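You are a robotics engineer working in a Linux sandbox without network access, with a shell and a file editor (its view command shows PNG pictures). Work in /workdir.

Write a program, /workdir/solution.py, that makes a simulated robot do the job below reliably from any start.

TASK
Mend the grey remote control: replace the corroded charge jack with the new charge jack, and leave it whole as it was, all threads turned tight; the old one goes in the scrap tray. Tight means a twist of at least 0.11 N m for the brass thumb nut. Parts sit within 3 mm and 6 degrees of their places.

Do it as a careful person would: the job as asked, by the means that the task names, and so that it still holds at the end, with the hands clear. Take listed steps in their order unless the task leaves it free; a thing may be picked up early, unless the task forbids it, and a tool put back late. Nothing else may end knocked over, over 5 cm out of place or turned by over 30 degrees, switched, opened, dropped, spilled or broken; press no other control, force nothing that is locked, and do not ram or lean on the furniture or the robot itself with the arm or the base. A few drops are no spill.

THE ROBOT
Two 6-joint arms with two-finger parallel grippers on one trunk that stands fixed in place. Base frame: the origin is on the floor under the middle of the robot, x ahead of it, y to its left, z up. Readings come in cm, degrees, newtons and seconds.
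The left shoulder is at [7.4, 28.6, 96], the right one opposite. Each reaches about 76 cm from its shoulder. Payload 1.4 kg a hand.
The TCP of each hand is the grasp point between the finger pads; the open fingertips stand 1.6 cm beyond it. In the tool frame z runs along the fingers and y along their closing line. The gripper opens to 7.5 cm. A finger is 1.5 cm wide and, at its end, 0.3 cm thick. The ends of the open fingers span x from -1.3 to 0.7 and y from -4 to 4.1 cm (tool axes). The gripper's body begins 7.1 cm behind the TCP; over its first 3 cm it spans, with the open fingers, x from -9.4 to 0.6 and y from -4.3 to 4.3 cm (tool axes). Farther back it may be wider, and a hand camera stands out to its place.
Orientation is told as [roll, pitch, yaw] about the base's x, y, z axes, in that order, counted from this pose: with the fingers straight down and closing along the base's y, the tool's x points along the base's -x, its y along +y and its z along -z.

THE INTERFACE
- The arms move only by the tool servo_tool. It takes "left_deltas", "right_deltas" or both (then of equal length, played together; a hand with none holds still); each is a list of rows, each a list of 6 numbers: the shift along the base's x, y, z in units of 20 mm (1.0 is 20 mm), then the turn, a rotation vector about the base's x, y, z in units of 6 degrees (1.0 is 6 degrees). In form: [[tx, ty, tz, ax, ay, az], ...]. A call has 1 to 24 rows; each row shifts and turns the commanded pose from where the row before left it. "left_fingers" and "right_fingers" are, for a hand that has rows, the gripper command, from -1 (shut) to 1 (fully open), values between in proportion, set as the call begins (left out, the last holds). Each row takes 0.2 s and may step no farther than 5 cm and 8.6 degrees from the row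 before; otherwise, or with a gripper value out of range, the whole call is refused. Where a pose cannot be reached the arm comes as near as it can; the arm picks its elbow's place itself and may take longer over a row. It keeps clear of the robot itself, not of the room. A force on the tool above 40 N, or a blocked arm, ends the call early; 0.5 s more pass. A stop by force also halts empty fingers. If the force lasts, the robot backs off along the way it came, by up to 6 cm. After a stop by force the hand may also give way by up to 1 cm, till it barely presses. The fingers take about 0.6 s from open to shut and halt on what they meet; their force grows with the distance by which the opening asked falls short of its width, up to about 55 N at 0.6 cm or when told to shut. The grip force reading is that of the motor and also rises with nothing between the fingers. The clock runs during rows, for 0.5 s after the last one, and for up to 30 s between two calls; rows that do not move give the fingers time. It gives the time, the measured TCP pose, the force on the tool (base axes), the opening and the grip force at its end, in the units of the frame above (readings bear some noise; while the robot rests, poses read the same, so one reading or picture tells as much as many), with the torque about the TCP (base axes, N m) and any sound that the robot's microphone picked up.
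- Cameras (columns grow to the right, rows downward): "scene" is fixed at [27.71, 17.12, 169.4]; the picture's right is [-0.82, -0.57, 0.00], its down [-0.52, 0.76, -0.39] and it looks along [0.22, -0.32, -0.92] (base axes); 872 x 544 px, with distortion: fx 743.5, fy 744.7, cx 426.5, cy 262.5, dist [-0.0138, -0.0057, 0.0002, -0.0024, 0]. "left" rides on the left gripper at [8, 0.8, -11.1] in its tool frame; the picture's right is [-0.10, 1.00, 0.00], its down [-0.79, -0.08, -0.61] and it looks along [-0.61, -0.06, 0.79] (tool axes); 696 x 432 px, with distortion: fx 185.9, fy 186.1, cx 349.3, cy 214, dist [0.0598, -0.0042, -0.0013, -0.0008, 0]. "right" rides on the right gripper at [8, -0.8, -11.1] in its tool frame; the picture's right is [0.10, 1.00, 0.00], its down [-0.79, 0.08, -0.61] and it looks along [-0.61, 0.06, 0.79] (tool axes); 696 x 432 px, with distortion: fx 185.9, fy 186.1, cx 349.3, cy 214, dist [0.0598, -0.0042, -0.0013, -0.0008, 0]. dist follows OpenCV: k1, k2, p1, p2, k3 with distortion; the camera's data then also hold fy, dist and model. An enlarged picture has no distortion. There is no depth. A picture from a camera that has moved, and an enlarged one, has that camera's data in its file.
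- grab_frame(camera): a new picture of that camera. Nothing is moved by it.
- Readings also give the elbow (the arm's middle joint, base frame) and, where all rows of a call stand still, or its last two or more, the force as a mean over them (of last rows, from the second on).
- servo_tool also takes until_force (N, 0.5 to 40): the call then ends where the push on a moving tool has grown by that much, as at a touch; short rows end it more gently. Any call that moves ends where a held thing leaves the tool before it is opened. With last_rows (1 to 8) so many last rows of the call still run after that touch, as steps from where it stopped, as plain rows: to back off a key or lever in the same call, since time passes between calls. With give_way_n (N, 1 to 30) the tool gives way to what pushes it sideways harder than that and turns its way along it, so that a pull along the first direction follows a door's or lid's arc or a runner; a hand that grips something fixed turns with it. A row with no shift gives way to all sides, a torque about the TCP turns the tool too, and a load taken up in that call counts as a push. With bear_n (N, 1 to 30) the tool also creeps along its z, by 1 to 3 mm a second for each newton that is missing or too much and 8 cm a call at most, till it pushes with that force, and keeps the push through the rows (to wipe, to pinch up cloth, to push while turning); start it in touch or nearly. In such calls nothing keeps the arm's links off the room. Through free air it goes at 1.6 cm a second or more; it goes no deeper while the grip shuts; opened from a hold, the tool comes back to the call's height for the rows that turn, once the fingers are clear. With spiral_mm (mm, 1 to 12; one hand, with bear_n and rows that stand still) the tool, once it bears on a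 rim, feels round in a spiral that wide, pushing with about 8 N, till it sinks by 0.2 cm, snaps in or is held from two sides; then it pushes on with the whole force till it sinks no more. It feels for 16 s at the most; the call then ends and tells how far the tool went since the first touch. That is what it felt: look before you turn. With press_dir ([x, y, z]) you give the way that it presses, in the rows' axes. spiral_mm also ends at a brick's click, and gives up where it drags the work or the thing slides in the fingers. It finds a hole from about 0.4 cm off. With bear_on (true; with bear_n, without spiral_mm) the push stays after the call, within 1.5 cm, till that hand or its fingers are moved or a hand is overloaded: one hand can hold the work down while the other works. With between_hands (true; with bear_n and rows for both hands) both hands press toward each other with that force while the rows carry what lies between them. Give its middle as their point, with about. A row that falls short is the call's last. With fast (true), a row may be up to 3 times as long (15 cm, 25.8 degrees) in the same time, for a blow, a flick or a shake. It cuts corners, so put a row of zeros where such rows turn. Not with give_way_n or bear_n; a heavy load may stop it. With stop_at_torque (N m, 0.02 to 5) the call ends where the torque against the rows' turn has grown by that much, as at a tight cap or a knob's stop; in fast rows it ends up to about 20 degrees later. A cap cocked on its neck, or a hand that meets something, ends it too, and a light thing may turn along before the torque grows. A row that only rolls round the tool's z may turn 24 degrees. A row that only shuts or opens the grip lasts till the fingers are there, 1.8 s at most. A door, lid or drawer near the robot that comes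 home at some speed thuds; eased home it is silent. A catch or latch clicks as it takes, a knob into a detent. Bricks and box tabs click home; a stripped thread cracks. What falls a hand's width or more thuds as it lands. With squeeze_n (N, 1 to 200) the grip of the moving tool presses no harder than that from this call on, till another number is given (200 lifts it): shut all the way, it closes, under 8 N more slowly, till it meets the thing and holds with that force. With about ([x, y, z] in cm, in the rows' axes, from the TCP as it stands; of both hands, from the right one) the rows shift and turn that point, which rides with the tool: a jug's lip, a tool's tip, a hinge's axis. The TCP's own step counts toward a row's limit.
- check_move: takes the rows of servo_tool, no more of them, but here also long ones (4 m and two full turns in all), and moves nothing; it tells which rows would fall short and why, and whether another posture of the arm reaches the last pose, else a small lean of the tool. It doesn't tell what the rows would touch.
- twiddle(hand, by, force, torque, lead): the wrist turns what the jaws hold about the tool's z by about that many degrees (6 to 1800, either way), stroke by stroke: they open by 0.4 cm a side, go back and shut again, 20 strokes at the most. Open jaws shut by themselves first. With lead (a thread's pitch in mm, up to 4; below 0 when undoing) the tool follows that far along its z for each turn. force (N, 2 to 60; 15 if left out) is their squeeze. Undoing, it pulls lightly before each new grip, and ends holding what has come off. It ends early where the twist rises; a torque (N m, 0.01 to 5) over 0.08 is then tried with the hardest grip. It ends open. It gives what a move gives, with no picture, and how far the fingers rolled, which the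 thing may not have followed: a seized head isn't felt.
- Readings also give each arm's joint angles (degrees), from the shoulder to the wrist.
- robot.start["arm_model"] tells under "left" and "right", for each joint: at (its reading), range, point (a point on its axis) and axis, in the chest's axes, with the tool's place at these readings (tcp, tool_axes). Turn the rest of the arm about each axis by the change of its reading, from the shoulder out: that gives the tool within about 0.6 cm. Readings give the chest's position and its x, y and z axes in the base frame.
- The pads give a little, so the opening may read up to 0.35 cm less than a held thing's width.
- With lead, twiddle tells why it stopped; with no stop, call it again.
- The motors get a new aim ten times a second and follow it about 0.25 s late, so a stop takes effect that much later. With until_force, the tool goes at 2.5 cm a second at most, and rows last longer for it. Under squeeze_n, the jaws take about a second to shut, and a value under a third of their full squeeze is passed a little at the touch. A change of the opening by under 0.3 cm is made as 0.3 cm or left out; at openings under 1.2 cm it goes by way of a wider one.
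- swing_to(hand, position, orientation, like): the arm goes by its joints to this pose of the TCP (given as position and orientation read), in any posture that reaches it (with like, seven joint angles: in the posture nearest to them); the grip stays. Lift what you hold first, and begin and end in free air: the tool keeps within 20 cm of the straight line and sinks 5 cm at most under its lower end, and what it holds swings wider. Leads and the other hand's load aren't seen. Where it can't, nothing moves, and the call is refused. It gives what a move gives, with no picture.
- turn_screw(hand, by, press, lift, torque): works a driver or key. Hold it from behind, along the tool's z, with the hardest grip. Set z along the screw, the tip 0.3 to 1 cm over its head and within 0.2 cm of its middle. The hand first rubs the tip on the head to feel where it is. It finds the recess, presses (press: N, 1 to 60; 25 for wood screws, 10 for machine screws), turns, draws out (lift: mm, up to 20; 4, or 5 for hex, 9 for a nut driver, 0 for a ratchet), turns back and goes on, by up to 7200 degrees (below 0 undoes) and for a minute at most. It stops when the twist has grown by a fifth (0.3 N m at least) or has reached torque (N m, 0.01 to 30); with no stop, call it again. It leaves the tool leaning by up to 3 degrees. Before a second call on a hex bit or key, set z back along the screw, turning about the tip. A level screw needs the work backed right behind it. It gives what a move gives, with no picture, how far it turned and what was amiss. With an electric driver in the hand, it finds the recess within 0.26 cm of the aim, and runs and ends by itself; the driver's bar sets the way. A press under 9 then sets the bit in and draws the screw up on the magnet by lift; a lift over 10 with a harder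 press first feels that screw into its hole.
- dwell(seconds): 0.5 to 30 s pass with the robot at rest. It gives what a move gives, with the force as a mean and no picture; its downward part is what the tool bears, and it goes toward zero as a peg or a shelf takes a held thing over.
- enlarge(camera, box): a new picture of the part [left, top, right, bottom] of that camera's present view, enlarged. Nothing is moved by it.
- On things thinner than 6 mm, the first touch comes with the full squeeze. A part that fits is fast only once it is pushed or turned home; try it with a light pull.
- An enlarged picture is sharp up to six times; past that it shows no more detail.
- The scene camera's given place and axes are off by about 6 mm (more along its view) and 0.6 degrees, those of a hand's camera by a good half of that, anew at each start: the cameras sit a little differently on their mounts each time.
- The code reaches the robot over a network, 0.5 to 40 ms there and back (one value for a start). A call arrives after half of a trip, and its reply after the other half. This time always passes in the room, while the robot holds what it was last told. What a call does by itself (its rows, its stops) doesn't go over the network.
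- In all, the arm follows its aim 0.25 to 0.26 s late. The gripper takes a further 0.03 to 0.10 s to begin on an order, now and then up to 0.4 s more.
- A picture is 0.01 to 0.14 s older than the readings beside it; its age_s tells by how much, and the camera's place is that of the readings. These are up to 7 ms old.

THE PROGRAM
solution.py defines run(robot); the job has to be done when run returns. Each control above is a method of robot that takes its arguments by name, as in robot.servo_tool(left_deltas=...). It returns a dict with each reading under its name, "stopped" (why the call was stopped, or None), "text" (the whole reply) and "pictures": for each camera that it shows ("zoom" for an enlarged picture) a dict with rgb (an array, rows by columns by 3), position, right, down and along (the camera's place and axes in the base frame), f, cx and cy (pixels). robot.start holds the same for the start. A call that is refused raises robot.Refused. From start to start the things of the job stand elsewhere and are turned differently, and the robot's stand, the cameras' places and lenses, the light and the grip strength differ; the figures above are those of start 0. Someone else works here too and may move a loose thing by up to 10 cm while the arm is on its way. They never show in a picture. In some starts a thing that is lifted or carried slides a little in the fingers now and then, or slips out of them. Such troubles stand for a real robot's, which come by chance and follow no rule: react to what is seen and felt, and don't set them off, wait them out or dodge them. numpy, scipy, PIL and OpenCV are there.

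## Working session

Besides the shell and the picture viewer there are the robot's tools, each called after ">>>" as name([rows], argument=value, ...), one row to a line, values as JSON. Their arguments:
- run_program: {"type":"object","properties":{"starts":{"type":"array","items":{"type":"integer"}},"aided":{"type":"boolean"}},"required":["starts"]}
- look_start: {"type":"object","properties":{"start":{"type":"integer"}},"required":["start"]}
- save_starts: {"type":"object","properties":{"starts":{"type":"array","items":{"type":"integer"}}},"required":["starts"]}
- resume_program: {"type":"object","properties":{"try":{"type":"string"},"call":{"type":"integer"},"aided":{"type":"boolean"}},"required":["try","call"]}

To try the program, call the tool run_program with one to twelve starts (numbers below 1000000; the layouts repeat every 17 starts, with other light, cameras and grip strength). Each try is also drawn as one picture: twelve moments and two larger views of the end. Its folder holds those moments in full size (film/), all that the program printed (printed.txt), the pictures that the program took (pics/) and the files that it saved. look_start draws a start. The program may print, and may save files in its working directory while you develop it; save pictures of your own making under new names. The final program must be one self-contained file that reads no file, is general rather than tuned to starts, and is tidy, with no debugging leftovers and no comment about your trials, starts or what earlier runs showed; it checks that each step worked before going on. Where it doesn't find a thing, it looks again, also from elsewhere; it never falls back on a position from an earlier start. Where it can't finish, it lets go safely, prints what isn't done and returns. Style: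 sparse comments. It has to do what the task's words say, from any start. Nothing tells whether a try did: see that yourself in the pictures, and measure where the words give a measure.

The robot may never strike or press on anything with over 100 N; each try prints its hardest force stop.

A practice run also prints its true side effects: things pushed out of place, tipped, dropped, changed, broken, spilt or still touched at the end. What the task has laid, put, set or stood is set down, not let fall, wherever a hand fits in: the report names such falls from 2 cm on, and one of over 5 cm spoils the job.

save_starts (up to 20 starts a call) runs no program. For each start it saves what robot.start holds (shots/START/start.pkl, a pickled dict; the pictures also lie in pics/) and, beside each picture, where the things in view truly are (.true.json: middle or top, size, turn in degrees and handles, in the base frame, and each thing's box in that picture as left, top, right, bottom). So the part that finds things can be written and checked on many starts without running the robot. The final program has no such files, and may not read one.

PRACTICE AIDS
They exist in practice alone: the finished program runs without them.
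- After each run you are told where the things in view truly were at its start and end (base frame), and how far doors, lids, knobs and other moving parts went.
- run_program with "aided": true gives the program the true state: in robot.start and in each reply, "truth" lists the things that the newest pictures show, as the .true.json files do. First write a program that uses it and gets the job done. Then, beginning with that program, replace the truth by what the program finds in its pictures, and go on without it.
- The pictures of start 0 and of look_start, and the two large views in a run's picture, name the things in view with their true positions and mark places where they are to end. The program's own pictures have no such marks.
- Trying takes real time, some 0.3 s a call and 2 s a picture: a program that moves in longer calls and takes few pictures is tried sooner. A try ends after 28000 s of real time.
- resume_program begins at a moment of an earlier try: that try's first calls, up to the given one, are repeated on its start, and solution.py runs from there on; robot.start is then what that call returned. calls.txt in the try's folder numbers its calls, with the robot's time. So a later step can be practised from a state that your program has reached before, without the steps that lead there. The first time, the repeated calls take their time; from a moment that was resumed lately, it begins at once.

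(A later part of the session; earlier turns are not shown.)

View /workdir/pics/sheet1.png

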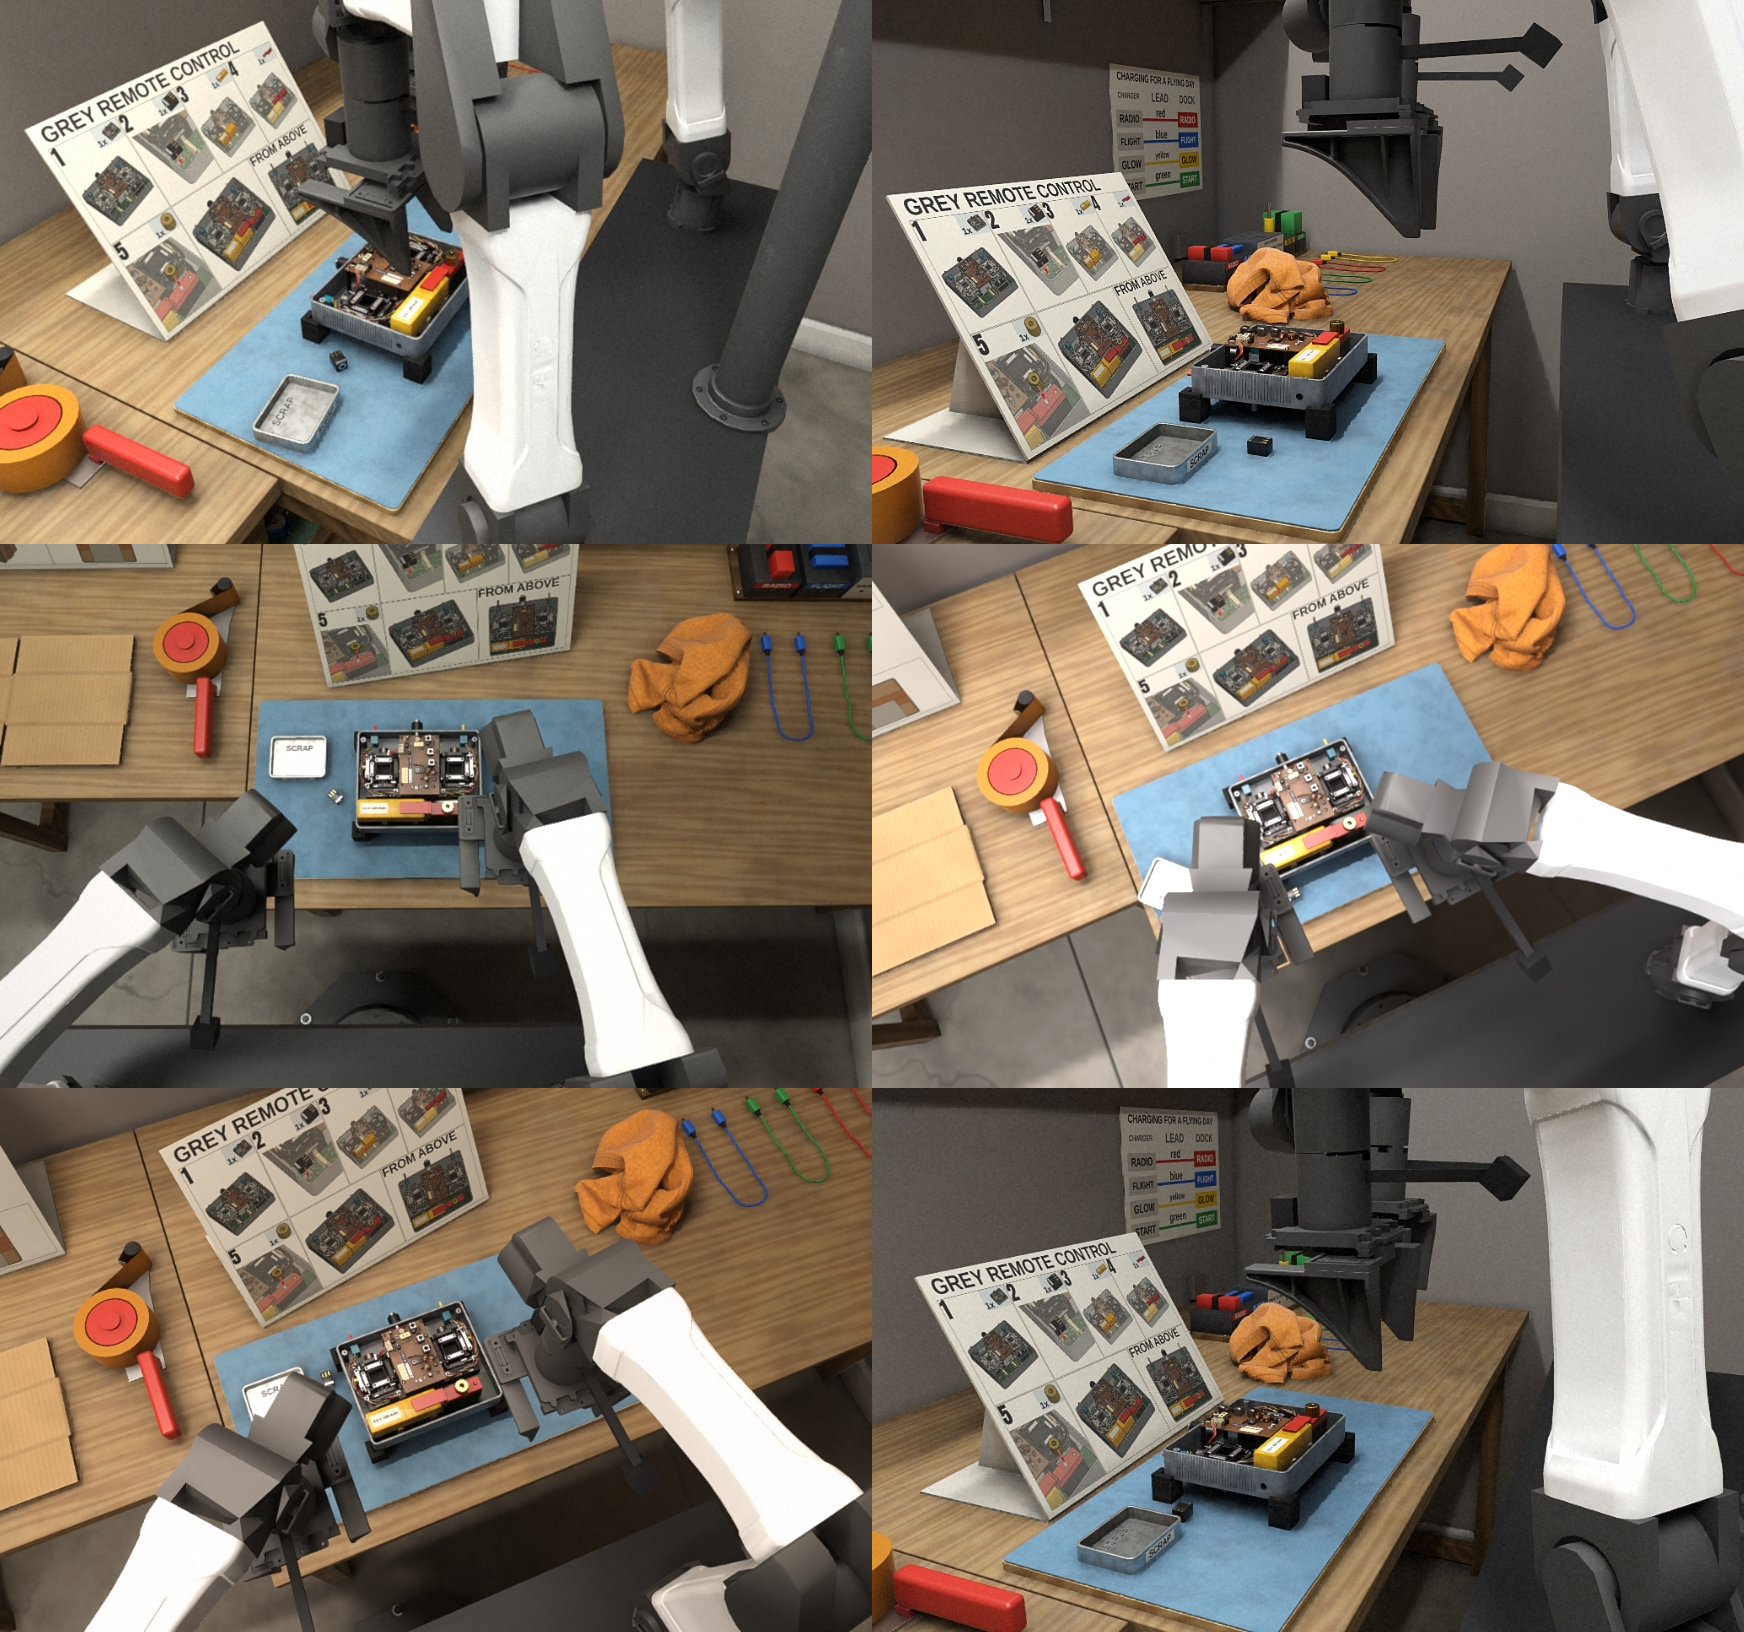

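View /workdir/pics/sheet2.png

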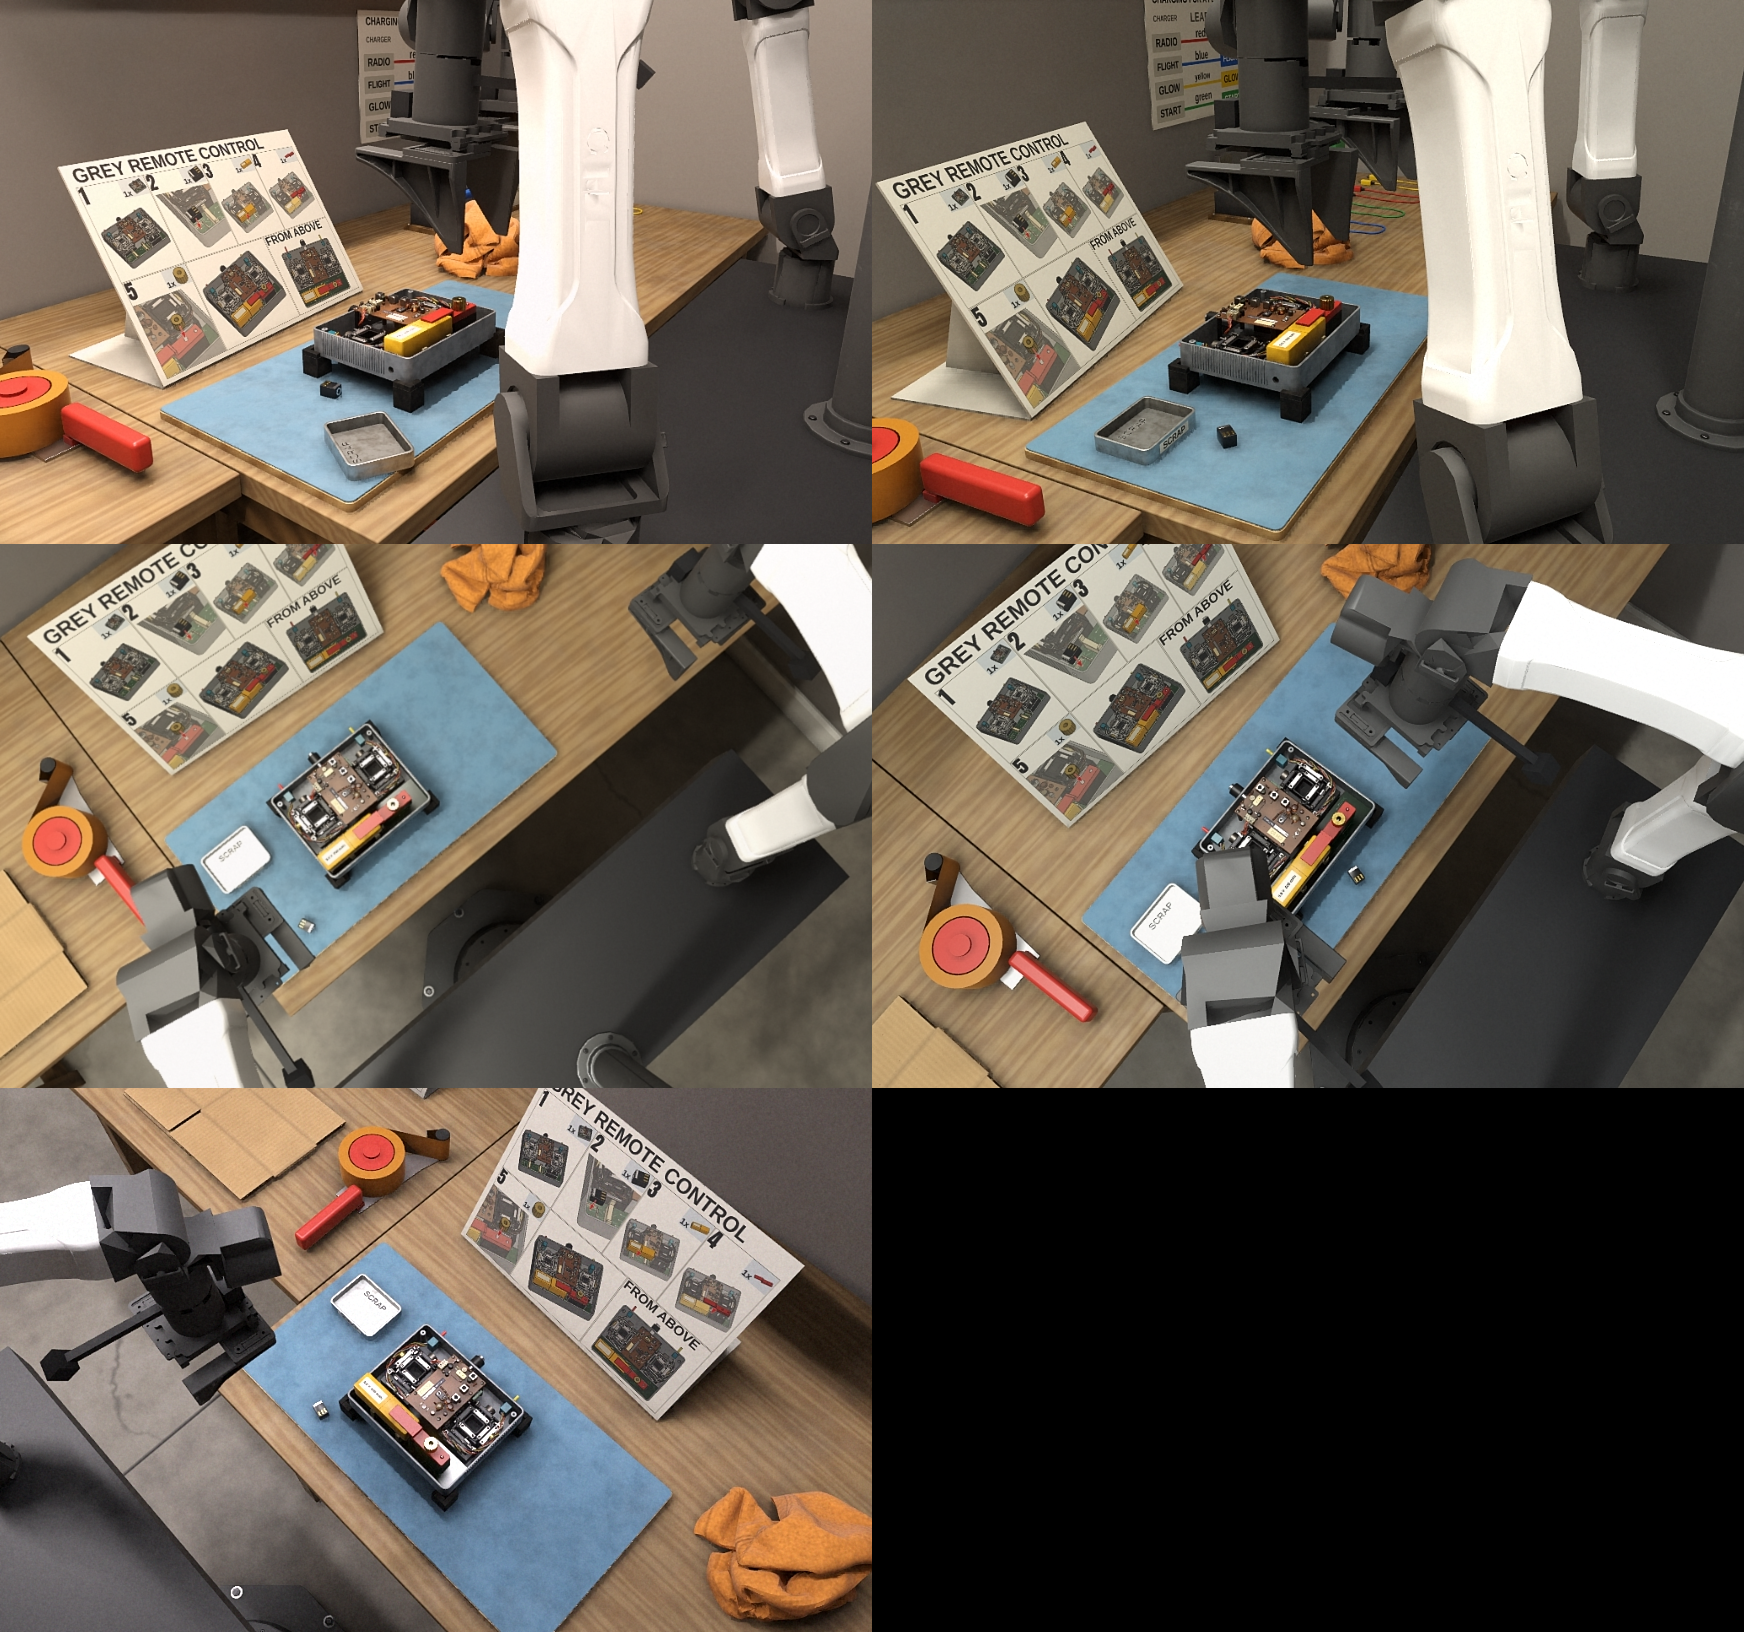

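```bash
cd /workdir; cat > solution.py <<'EOF'
import numpy as np, os, time
def run(robot):
    print(os.getcwd(), os.listdir('.'), [a for a in dir(robot) if not a.startswith('_')])
    print(robot.start.get('truth'))
    for box in ([640,130,790,250],[580,200,730,320],[720,190,870,310],[660,270,810,390],[370,300,450,440],[400,350,445,410],[345,295,390,335]):
        t=time.time()
        r=robot.enlarge(camera='scene',box=box)
        p=r['pictures']['zoom']
        print(time.time()-t, r['text'], {a:(b if a!='rgb' else b.shape) for a,b in p.items()}, list(r.keys()))
EOF
```

```text
(no output)
```

>>> run_program(starts=[4], aided=true)

```text
start 4: the program ran to its end; ended at 0 s after 7 calls; force stops 0; side effects: none; picture: runs/002_start4/film.png
truly, at the start (base frame, cm): yellow battery pack middle [46.9, -7.0, 81.5], turned -90.0 degrees; red pack clamp middle [46.9, -13.3, 82.4], turned -90.0 degrees; new charge jack middle [43.5, 2.3, 75.9], turned 14.0 degrees; brass thumb nut middle [46.9, -15.4, 83.2], turned -90.0 degrees; scrap tray top [51.8, 10.2, 75.6], turned 36.0 degrees; grey remote control middle [52.9, -11.2, 79.4], turned -90.0 degrees; repair board middle [52.5, -13.2, 76.2], turned -90.0 degrees; scrap tray middle [51.8, 10.2, 76.1], turned 36.0 degrees
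truly, at the end (base frame, cm): yellow battery pack middle [46.9, -7.0, 81.5], turned -90.0 degrees; red pack clamp middle [46.9, -13.3, 82.4], turned -90.0 degrees; new charge jack middle [43.5, 2.3, 75.9], turned 14.0 degrees; brass thumb nut middle [46.9, -15.4, 83.2], turned -90.0 degrees; scrap tray top [51.8, 10.2, 75.6], turned 36.0 degrees; grey remote control middle [52.9, -11.2, 79.4], turned -90.0 degrees; repair board middle [52.5, -13.2, 76.2], turned -90.0 degrees; scrap tray middle [51.8, 10.2, 76.1], turned 36.0 degrees
uth', 'pictures']
0.6541414260864258 4.53 times; it has an f, cx and cy of its own {'position': array([ 36.03, -64.12, 154.88]), 'right': array([ 0.9675, -0.2529,  0.    ]), 'down': array([-0.1836, -0.7024, -0.6877]), 'along': array([ 0.1739,  0.6654, -0.726 ]), 'f': 3368.1, 'cx': -603.8, 'cy': 283.9, 'age_s': 0.086, 'rgb': (545, 872, 3)} ['stopped', 'text', '4.53 times; it has an f, cx and cy of its own', 'truth', 'pictures']
0.7870337963104248 4.51 times; it has an f, cx and cy of its own {'position': array([ 36.03, -64.12, 154.88]), 'right': array([ 0.9675, -0.2529,  0.    ]), 'down': array([-0.1836, -0.7024, -0.6877]), 'along': array([ 0.1739,  0.6654, -0.726 ]), 'f': 3354.0, 'cx': -1198.5, 'cy': 329.5, 'age_s': 0.106, 'rgb': (545, 872, 3)} ['stopped', 'text', '4.51 times; it has an f, cx and cy of its own', 'truth', 'pictures']
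0.721325159072876 4.52 times; it has an f, cx and cy of its own {'position': array([ 36.03, -64.12, 154.88]), 'right': array([ 0.9675, -0.2529,  0.    ]), 'down': array([-0.1836, -0.7024, -0.6877]), 'along': array([ 0.1739,  0.6654, -0.726 ]), 'f': 3358.6, 'cx': -967.2, 'cy': -34.0, 'age_s': 0.116, 'rgb': (545, 872, 3)} ['stopped', 'text', '4.52 times; it has an f, cx and cy of its own', 'truth', 'pictures']
0.9529774188995361 3.90 times; it has an f, cx and cy of its own {'position': array([ 36.03, -64.12, 154.88]), 'right': array([ 0.9675, -0.2529,  0.    ]), 'down': array([-0.1836, -0.7024, -0.6877]), 'along': array([ 0.1739,  0.6654, -0.726 ]), 'f': 2896.8, 'cx': 499.9, 'cy': -146.0, 'age_s': 0.069, 'rgb': (545, 872, 3)} ['stopped', 'text', '3.90 times; it has an f, cx and cy of its own', 'truth', 'pictures']
0.7003097534179688 9.07 times; it has an f, cx and cy of its own {'position': array([ 36.03, -64.12, 154.88]), 'right': array([ 0.9675, -0.2529,  0.    ]), 'down': array([-0.1836, -0.7024, -0.6877]), 'along': array([ 0.1739,  0.6654, -0.726 ]), 'f': 6745.7, 'cx': 471.9, 'cy': -792.4, 'age_s': 0.079, 'rgb': (545, 872, 3)} ['stopped', 'text', '9.07 times; it has an f, cx and cy of its own', 'truth', 'pictures']
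0.6295499801635742 13.63 times; it has an f, cx and cy of its own {'position': array([ 36.03, -64.12, 154.88]), 'right': array([ 0.9675, -0.2529,  0.    ]), 'down': array([-0.1836, -0.7024, -0.6877]), 'along': array([ 0.1739,  0.6654, -0.726 ]), 'f': 10132.7, 'cx': 1239.1, 'cy': -441.6, 'age_s': 0.099, 'rgb': (545, 872, 3)} ['stopped', 'text', '13.63 times; it has an f, cx and cy of its own', 'truth', 'pictures']
```

```bash
cd /workdir; ls -R runs/002_start4; head -c 1500 runs/002_start4/printed.txt; cat runs/002_start4/calls.txt; cat > mont.py <<'EOF'
import sys
from PIL import Image, ImageDraw
def mont(out, files, cols=2, scale=1.0):
    ims=[Image.open(f).convert('RGB') for f in files]
    ims=[i.resize((int(i.width*scale),int(i.height*scale)),Image.LANCZOS) for i in ims]
    w=max(i.width for i in ims); h=max(i.height for i in ims)
    W=Image.new('RGB',(w*cols,h*((len(ims)+cols-1)//cols)))
    d=ImageDraw.Draw(W)
    for k,i in enumerate(ims):
        W.paste(i,((k%cols)*w,(k//cols)*h))
        d.text(((k%cols)*w+3,(k//cols)*h+3),'/'.join(files[k].replace('/pics','').split('/')[-2:]),fill=(0,255,0))
    W.save(out)
if __name__=='__main__':
    mont(sys.argv[1],sys.argv[4:],int(sys.argv[2]),float(sys.argv[3]))
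EOF
python3 mont.py pics/m.png 2 1 $(ls runs/002_start4/pics/*zoom.png | head -4);python3 mont.py pics/m2.png 2 1 $(ls runs/002_start4/pics/*zoom.png | tail -3)
```

```text
runs/002_start4:
calls.txt
film
film.png
pics
printed.txt
solution.py

runs/002_start4/film:
00_0s.png
01_0s.png
02_0s.png
03_0s.png
04_0s.png
05_0s.png
06_0s.png
07_0s.png
08_0s.png
09_0s.png
10_0s.png
11_0s.png

runs/002_start4/pics:
000_left.json
000_left.png
000_right.json
000_right.png
000_scene.json
000_scene.png
001_zoom.json
001_zoom.png
002_zoom.json
002_zoom.png
003_zoom.json
003_zoom.png
004_zoom.json
004_zoom.png
005_zoom.json
005_zoom.png
006_zoom.json
006_zoom.png
007_zoom.json
007_zoom.png
/workdir/runs/002_start4 ['.link', 'solution.py', 'printed.txt', 'pics'] ['Refused', 'start']
[{'name': 'yellow battery pack', 'centre': [46.9, -7.0, 81.5], 'size': [10.0, 2.8, 2.8], 'yaw': -90.0, 'tilt': 0, 'foot_top_z': [80.1, 82.9]}, {'name': 'red pack clamp', 'centre': [46.9, -13.3, 82.4], 'size': [9.8, 1.8, 1.8], 'yaw': -90.0, 'tilt': 0, 'foot_top_z': [81.5, 83.3]}, {'name': 'new charge jack', 'centre': [43.5, 2.3, 75.9], 'size': [2.2, 1.5, 1.4], 'yaw': 14.0, 'tilt': 0, 'foot_top_z': [75.2, 76.6]}, {'name': 'brass thumb nut', 'centre': [46.9, -15.4, 83.2], 'size': [1.8, 1.8, 1.4], 'yaw': -90.0, 'tilt': 0, 'foot_top_z': [82.5, 83.9]}, {'name': 'scrap tray', 'top': [51.8, 10.2, 75.6], 'size': [8.0, 6.0], 'yaw': 36.0}, {'name': 'grey remote control', 'centre': [52.9, -11.2, 79.4], 'size': [19.0, 17.4, 7.8], 'yaw': -90.0, 'tilt': 0, 'foot_top_z': [75.5, 83.3]}, {'name': 'repair board', 'centre': [52.5, -13.2, 76.2], 'size': [57.6, 30.0, 4.5], 'yaw': -90.0, 'tilt': 0, 'foot_top_z': [74.0, 78.5]}, {'name': 'scrap tray', 'centre': [51.8, 10.2, 76.1], 'size': [9.0, 7.0, 1.8], 'yaw': 36.0, 'tilt': 0, 'foot_top_z':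 [75.2, 77.0]}]
0.8711299896240234 4.51 times; it has an f, cx and cy of its own {'position': array([ 36.03, -64.12, 154.88]), 'right': array([ 0.9675, -0.2529,  0.    ]), 'down': array([-0.1836, -0.7024, -0.6877]), 'along': array([ 0.1739,  0.6654, -0.726 ]), 'f': 3356.3, 'cx': -874.6, 'cy': 601.2, 'age_s': 0.066, 'rgb': (545, 872, 3)} ['stopped', 'text', '4.51 times; i1 0.0 s enlarge
2 0.1 s enlarge
3 0.1 s enlarge
4 0.1 s enlarge
5 0.1 s enlarge
6 0.1 s enlarge
7 0.1 s enlarge
```

View /workdir/pics/m.png

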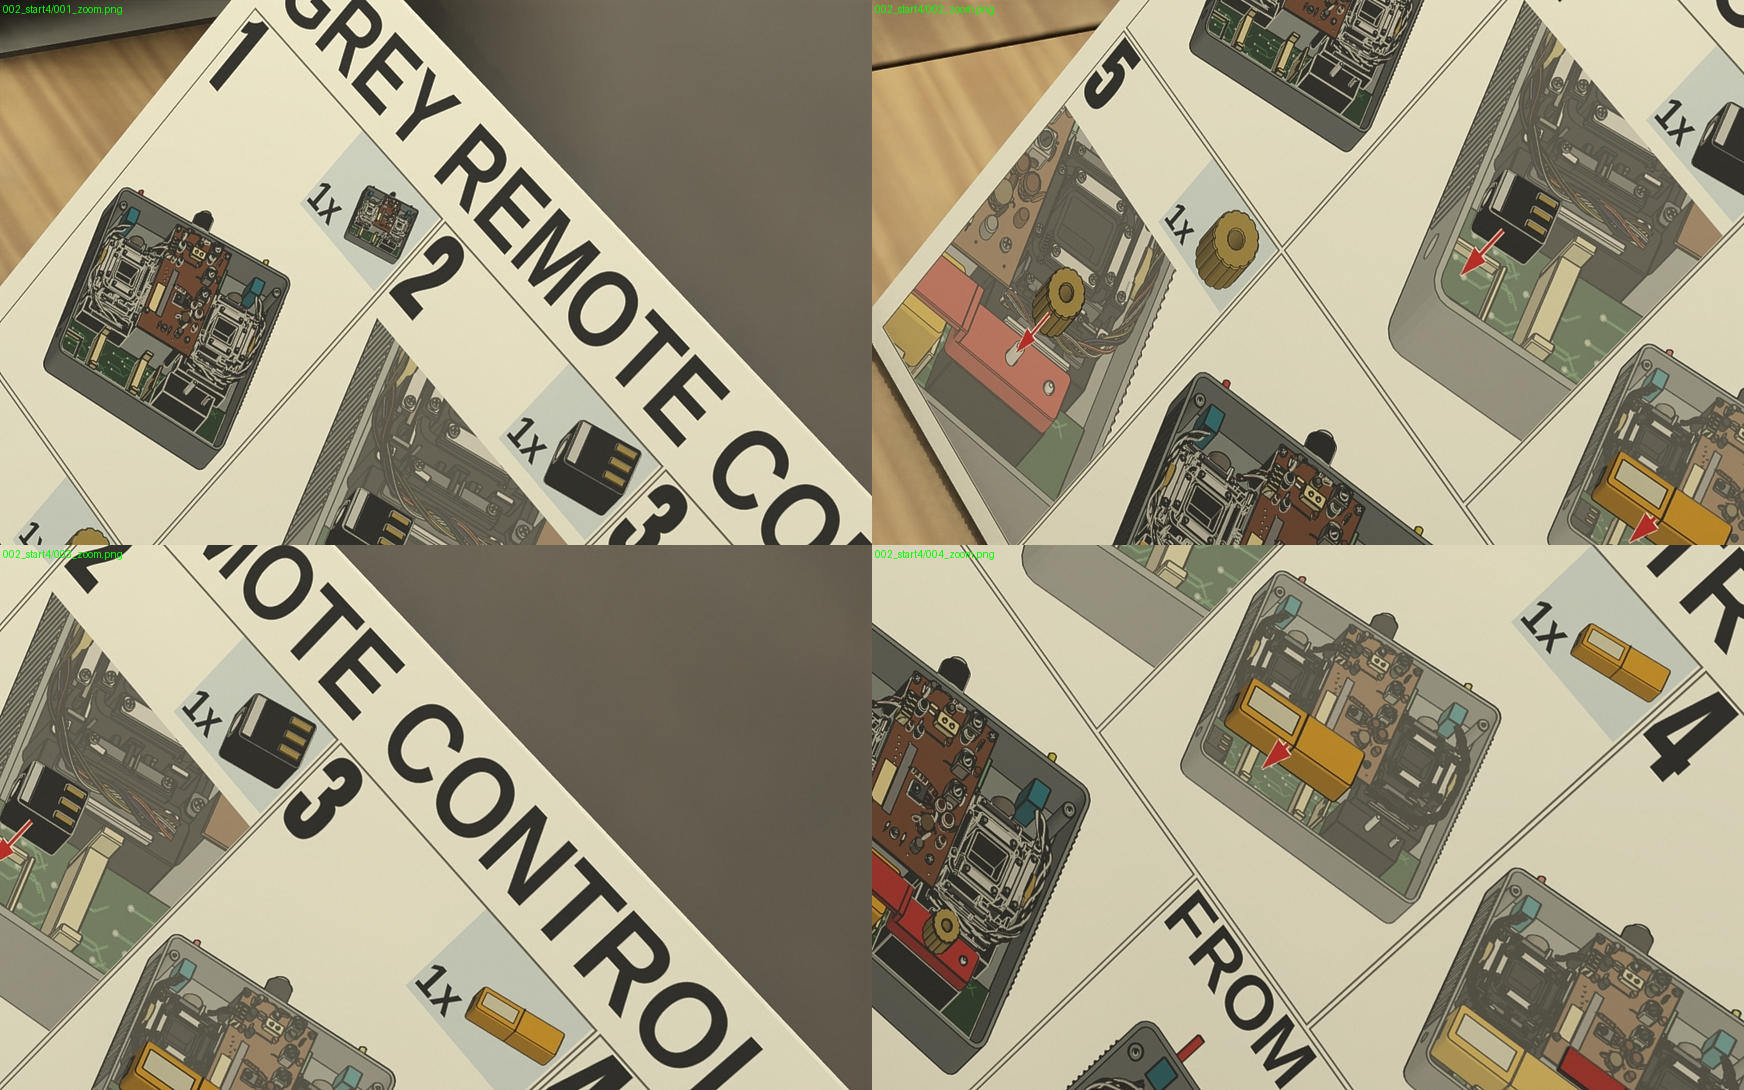

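View /workdir/pics/m2.png

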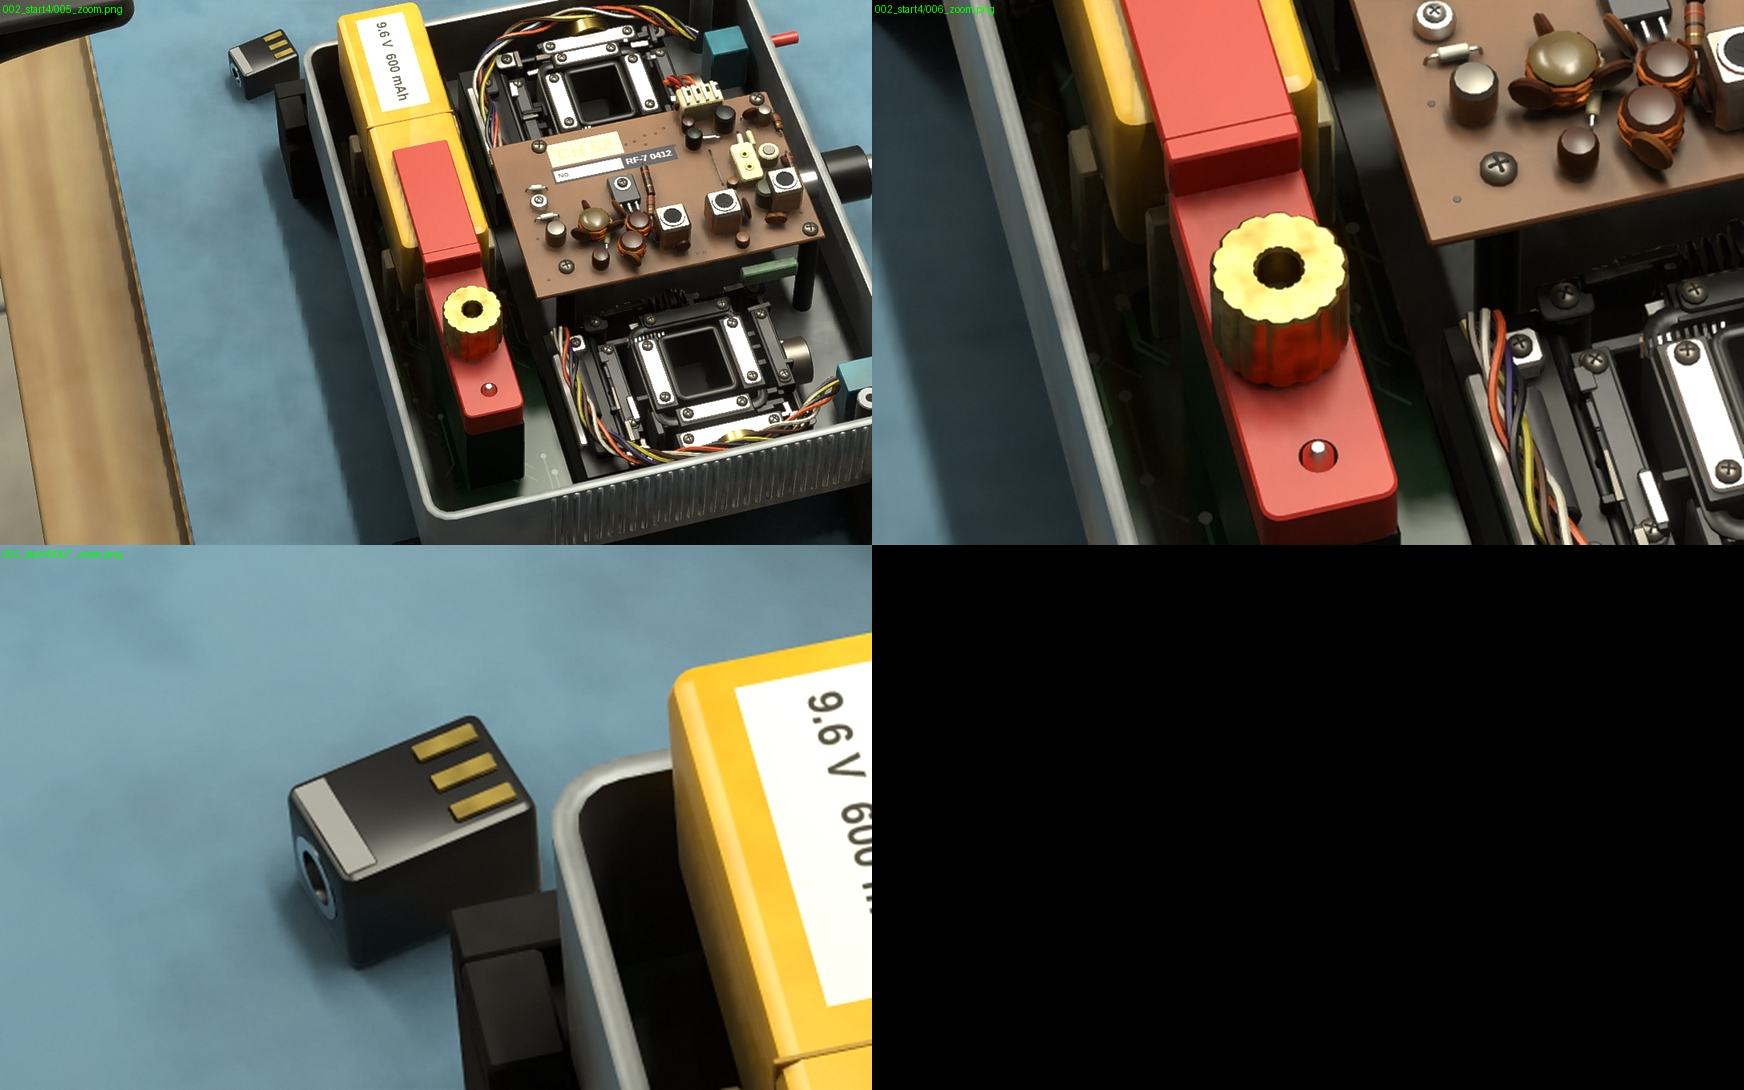

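```bash
cd /workdir; mkdir -p dev; cat > dev/base.py <<'EOF'
import numpy as np, pickle, time
from scipy.spatial.transform import Rotation as Rot
np.set_printoptions(precision=2, suppress=True, linewidth=200)
R0=np.diag([-1.,1,-1])
def rpy(o): return Rot.from_euler('xyz',o,degrees=True).as_matrix()@R0
def to_rpy(R): return Rot.from_matrix(R@R0).as_euler('xyz',degrees=True)
class Arm:
    def __init__(s,robot,h):
        s.robot=robot; s.h=h; s.take(robot.start); s.cp=s.p.copy(); s.cR=s.R.copy(); s.log=[]
    def take(s,r):
        s.r=r
        h=s.h
        s.p=np.array(r[h+'_position']); s.o=np.array(r[h+'_orientation']); s.R=rpy(s.o)
        s.F=np.array(r[h+'_ft_force']); s.q=np.array(r[h+'_joint angles']); s.w=r[h+'_grip_width']; s.T=np.array(r[h+'_wrist_torque'])
    def rows(s,rows,fingers=None,**kw):
        rows=np.array(rows,float)
        a={s.h+'_deltas':[[*(r[:3]/2),*(r[3:]/6)] for r in rows]}
        a[s.h+'_deltas']=[[float(v) for v in r] for r in a[s.h+'_deltas']]
        if fingers is not None: a[s.h+'_fingers']=float(fingers)
        r=s.robot.servo_tool(**a,**kw)
        for x in rows:
            s.cp=s.cp+x[:3]; s.cR=Rot.from_rotvec(x[3:],degrees=True).as_matrix()@s.cR
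        s.take(r); return r
    def goto(s,p,R=None,step=2.5,hold=0,**kw):
        R=s.cR if R is None else R
        d=np.array(p)-s.cp; a=Rot.from_matrix(R@s.cR.T).as_rotvec(degrees=True)
        n=int(max(1,np.ceil(np.linalg.norm(d)/step),np.ceil(np.linalg.norm(a)/8)))
        rows=[np.r_[d,a]/n]*n+[np.zeros(6)]*hold
        for i in range(0,len(rows),24): r=s.rows(rows[i:i+24],**kw)
        return r
    def show(s,tag=''):
        print(tag,'t',s.r.get('clock'),'cmd',s.cp,to_rpy(s.cR),'err',s.p-s.cp,Rot.from_matrix(s.R@s.cR.T).as_rotvec(degrees=True),'F',s.F,'T',s.T,'w',s.w,'q',s.q,s.r['stopped'])
EOF
cat > solution.py <<'EOF'
import sys; sys.path.insert(0,'/workdir/dev')
from base import *
def run(robot):
    a=Arm(robot,'right'); b=Arm(robot,'left')
    for i in range(2): r=a.rows([np.zeros(6)]); a.show('zero')
    print(r['text'], r['pictures'].keys())
    b.goto([28,32,100]); b.show('left')
    r=a.goto([36.9,-5.4,92],rpy([0,0,90]),fingers=0); a.show('over')
    for i in range(2): r=a.rows([np.zeros(6)]); a.show('zero')
    r=robot.grab_frame(camera='right'); print(r['text'],r.keys())
    r=robot.enlarge(camera='right',box=[174,106,522,322]); print(r['text'],{k:(v if k!='rgb' else v.shape) for k,v in r['pictures']['zoom'].items()})
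    for ax in range(3):
        for sg,n in ((1,6),(-1,10),(1,4)):
            for i in range(n):
                d=np.zeros(6); d[ax]=0.2*sg
                a.rows([d]); a.show(f'ax{ax}')
    r=a.goto([36.9,-5.4,88]); a.show('low')
    r=robot.grab_frame(camera='right')
    r=robot.enlarge(camera='right',box=[174,106,522,322])
    r=robot.grab_frame(camera='scene')
    print(robot.check_move(right_deltas=[[8,0,0,0,0,0],[2,0,0,0,0,0]])['text'])
EOF
```

```text
(no output)
```

>>> run_program(starts=[2], aided=true)

```text
start 2: the program ran to its end; ended at 55 s after 73 calls; force stops 0; side effects: none; picture: runs/003_start2/film.png
truly, at the start (base frame, cm): yellow battery pack middle [36.9, 3.0, 81.5], turned -90.0 degrees; red pack clamp middle [36.9, -3.3, 82.4], turned -90.0 degrees; new charge jack middle [31.3, -0.1, 75.9], turned 54.0 degrees; brass thumb nut middle [36.9, -5.4, 83.2], turned -90.0 degrees; scrap tray top [47.0, 18.3, 75.6], turned -90.0 degrees; grey remote control middle [42.9, -1.2, 79.4], turned -90.0 degrees; scrap tray middle [47.0, 18.3, 76.1], turned -90.0 degrees; repair board middle [42.5, -3.2, 76.2], turned -90.0 degrees; orange t-shirt middle [60.8, -47.6, 77.7], its own corners (two of the hem, then the upper outer ends) [[62.8, -53.1, 74.3], [59.1, -47.7, 74.1], [62.5, -38.3, 74.1], [65.7, -45.5, 74.1]], the middle of its top edge [62.5, -43.7, 79.3], 17% lying open; blue lead middle [57.6, -64.5, 74.3]
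truly, at the end (base frame, cm): yellow battery pack middle [36.9, 3.0, 81.5], turned -90.0 degrees; red pack clamp middle [36.9, -3.3, 82.4], turned -90.0 degrees; new charge jack middle [31.3, -0.1, 75.9], turned 54.0 degrees; brass thumb nut middle [36.9, -5.4, 83.2], turned -90.0 degrees; scrap tray top [47.0, 18.3, 75.6], turned -90.0 degrees; grey remote control middle [42.9, -1.2, 79.4], turned -90.0 degrees; repair board middle [42.5, -3.2, 76.2], turned -90.0 degrees; scrap tray middle [47.0, 18.3, 76.1], turned -90.0 degrees; repair leaflet middle [75.2, -3.9, 87.3], turned -106.0 degrees; brown carton right bottom flap middle [50.2, 54.5, 74.4], turned to -0.0 degrees (shut 90.0, open 0.0); brown carton back bottom flap middle [49.8, 57.5, 75.1], turned to 0.0 degrees (shut 90.0, open 0.0); red tape gun middle [62.3, 35.9, 76.9], turned 2.0 degrees
truly, parts that move: brown carton right bottom flap turns from 90 (shut) to 0 (open) degrees: -0 at the start, -0 to -0 on the way, -0 at the end; brown carton back bottom flap turns from 90 (shut) to 0 (open) degrees: 0 at the start, 0 to 0 on the way, 0 at the end
43.1  35.8   0.   71.1  74.2  90.1 -46.8] None
ax2 t 46.5 cmd [36.9 -5.4 92.4] [ 0.  0. 90.] err [-0.09 -0.24 -0.31] [-0.9   0.7  -0.11] F [2.7 2.3 0.6] T [-0.01  0.03  0.01] w 3.81 q [ 43.1  35.7   0.   71.1  74.2  90.1 -46.8] None
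ax2 t 47.2 cmd [36.9 -5.4 92.2] [ 0.  0. 90.] err [-0.07 -0.2  -0.11] [-0.8  0.6 -0.1] F [1.8 2.8 0.8] T [-0.03  0.04 -0.02] w 3.81 q [ 43.1  35.7   0.   71.1  74.1  90.1 -46.8] None
ax2 t 48.0 cmd [36.9 -5.4 92. ] [ 0.  0. 90.] err [-0.01 -0.17  0.05] [-0.7  0.5 -0.1] F [3.5 2.  1. ] T [-0.04  0.03 -0.06] w 3.81 q [ 43.1  35.7   0.   71.2  73.8  90.1 -46.8] None
ax2 t 48.7 cmd [36.9 -5.4 91.8] [ 0.  0. 90.] err [-0.02 -0.19  0.03] [-0.7  0.5 -0.1] F [3.4 2.8 0.7] T [-0.05  0.04 -0.01] w 3.81 q [ 43.   35.7   0.   71.7  73.3  90.1 -46.8] None
ax2 t 49.4 cmd [36.9 -5.4 91.6] [ 0.  0. 90.] err [ 0.06 -0.14  0.1 ] [-0.5  0.3 -0.1] F [2.6 2.5 1.3] T [-0.06  0.   -0.01] w 3.81 q [ 43.   35.7   0.   71.9  72.9  90.1 -46.8] None
ax2 t 50.2 cmd [36.9 -5.4 91.4] [ 0.  0. 90.] err [ 0.02 -0.09  0.17] [-0.5  0.3 -0.1] F [2.7 2.4 0.5] T [-0.05  0.02 -0.01] w 3.81 q [ 43.1  35.7   0.   72.3  72.5  90.1 -46.8] None
ax2 t 50.9 cmd [36.9 -5.4 91.2] [ 0.  0. 90.] err [ 0.09 -0.07  0.28] [-0.4  0.2 -0.1] F [2.  2.3 1.5] T [-0.03  0.01  0.02] w 3.81 q [ 43.1  35.7   0.   72.4  72.3  90.1 -46.8] None
ax2 t 51.7 cmd [36.9 -5.4 91.4] [ 0.  0. 90.] err [ 0.05 -0.08  0.04] [-0.4  0.3 -0.1] F [2.8 1.7 0.8] T [-0.01  0.01 -0.05] w 3.81 q [ 43.1  35.7   0.   72.5  72.2  90.1 -46.8] None
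ax2 t 52.4 cmd [36.9 -5.4 91.6] [ 0.  0. 90.] err [ 0.04 -0.07 -0.15] [-0.4  0.3 -0.1] F [0.2 0.9 0.4] T [-0.05  0.    0.  ] w 3.81 q [ 43.1  35.7   0.   72.5  72.2  90.1 -46.8] None
ax2 t 53.1 cmd [36.9 -5.4 91.8] [ 0.  0. 90.] err [ 0.05 -0.09 -0.35] [-0.5  0.3 -0.1] F [2.1 1.6 0. ] T [-0.01  0.01  0.  ] w 3.81 q [ 43.1  35.7   0.   72.5  72.3  90.1 -46.8] None
ax2 t 53.9 cmd [36.9 -5.4 92. ] [ 0.  0. 90.] err [ 0.05 -0.1  -0.54] [-0.5  0.3 -0.1] F [ 0.4  1.  -0.8] T [ 0.03 -0.03 -0.05] w 3.81 q [ 43.1  35.7   0.   72.5  72.3  90.1 -46.8] None
low t 54.8 cmd [36.9 -5.4 88. ] [ 0.  0. 90.] err [-0.13 -0.35  0.88] [-0.4  0.2 -0.2] F [1.2 1.3 2. ] T [-0.05  0.02  0.  ] w 3.81 q [ 43.   35.7   0.   78.5  66.2  90.1 -46.8] None
right hand would fall short: row 1, 2 (row 1: joint 4 at its end (1 is at the shoulder); short by 5.1 cm and 0.0 degrees; no clear posture reaches the last pose from here; it does with the tool turned by [0.0, -30.0, 0.0] degrees about the base axes)
```

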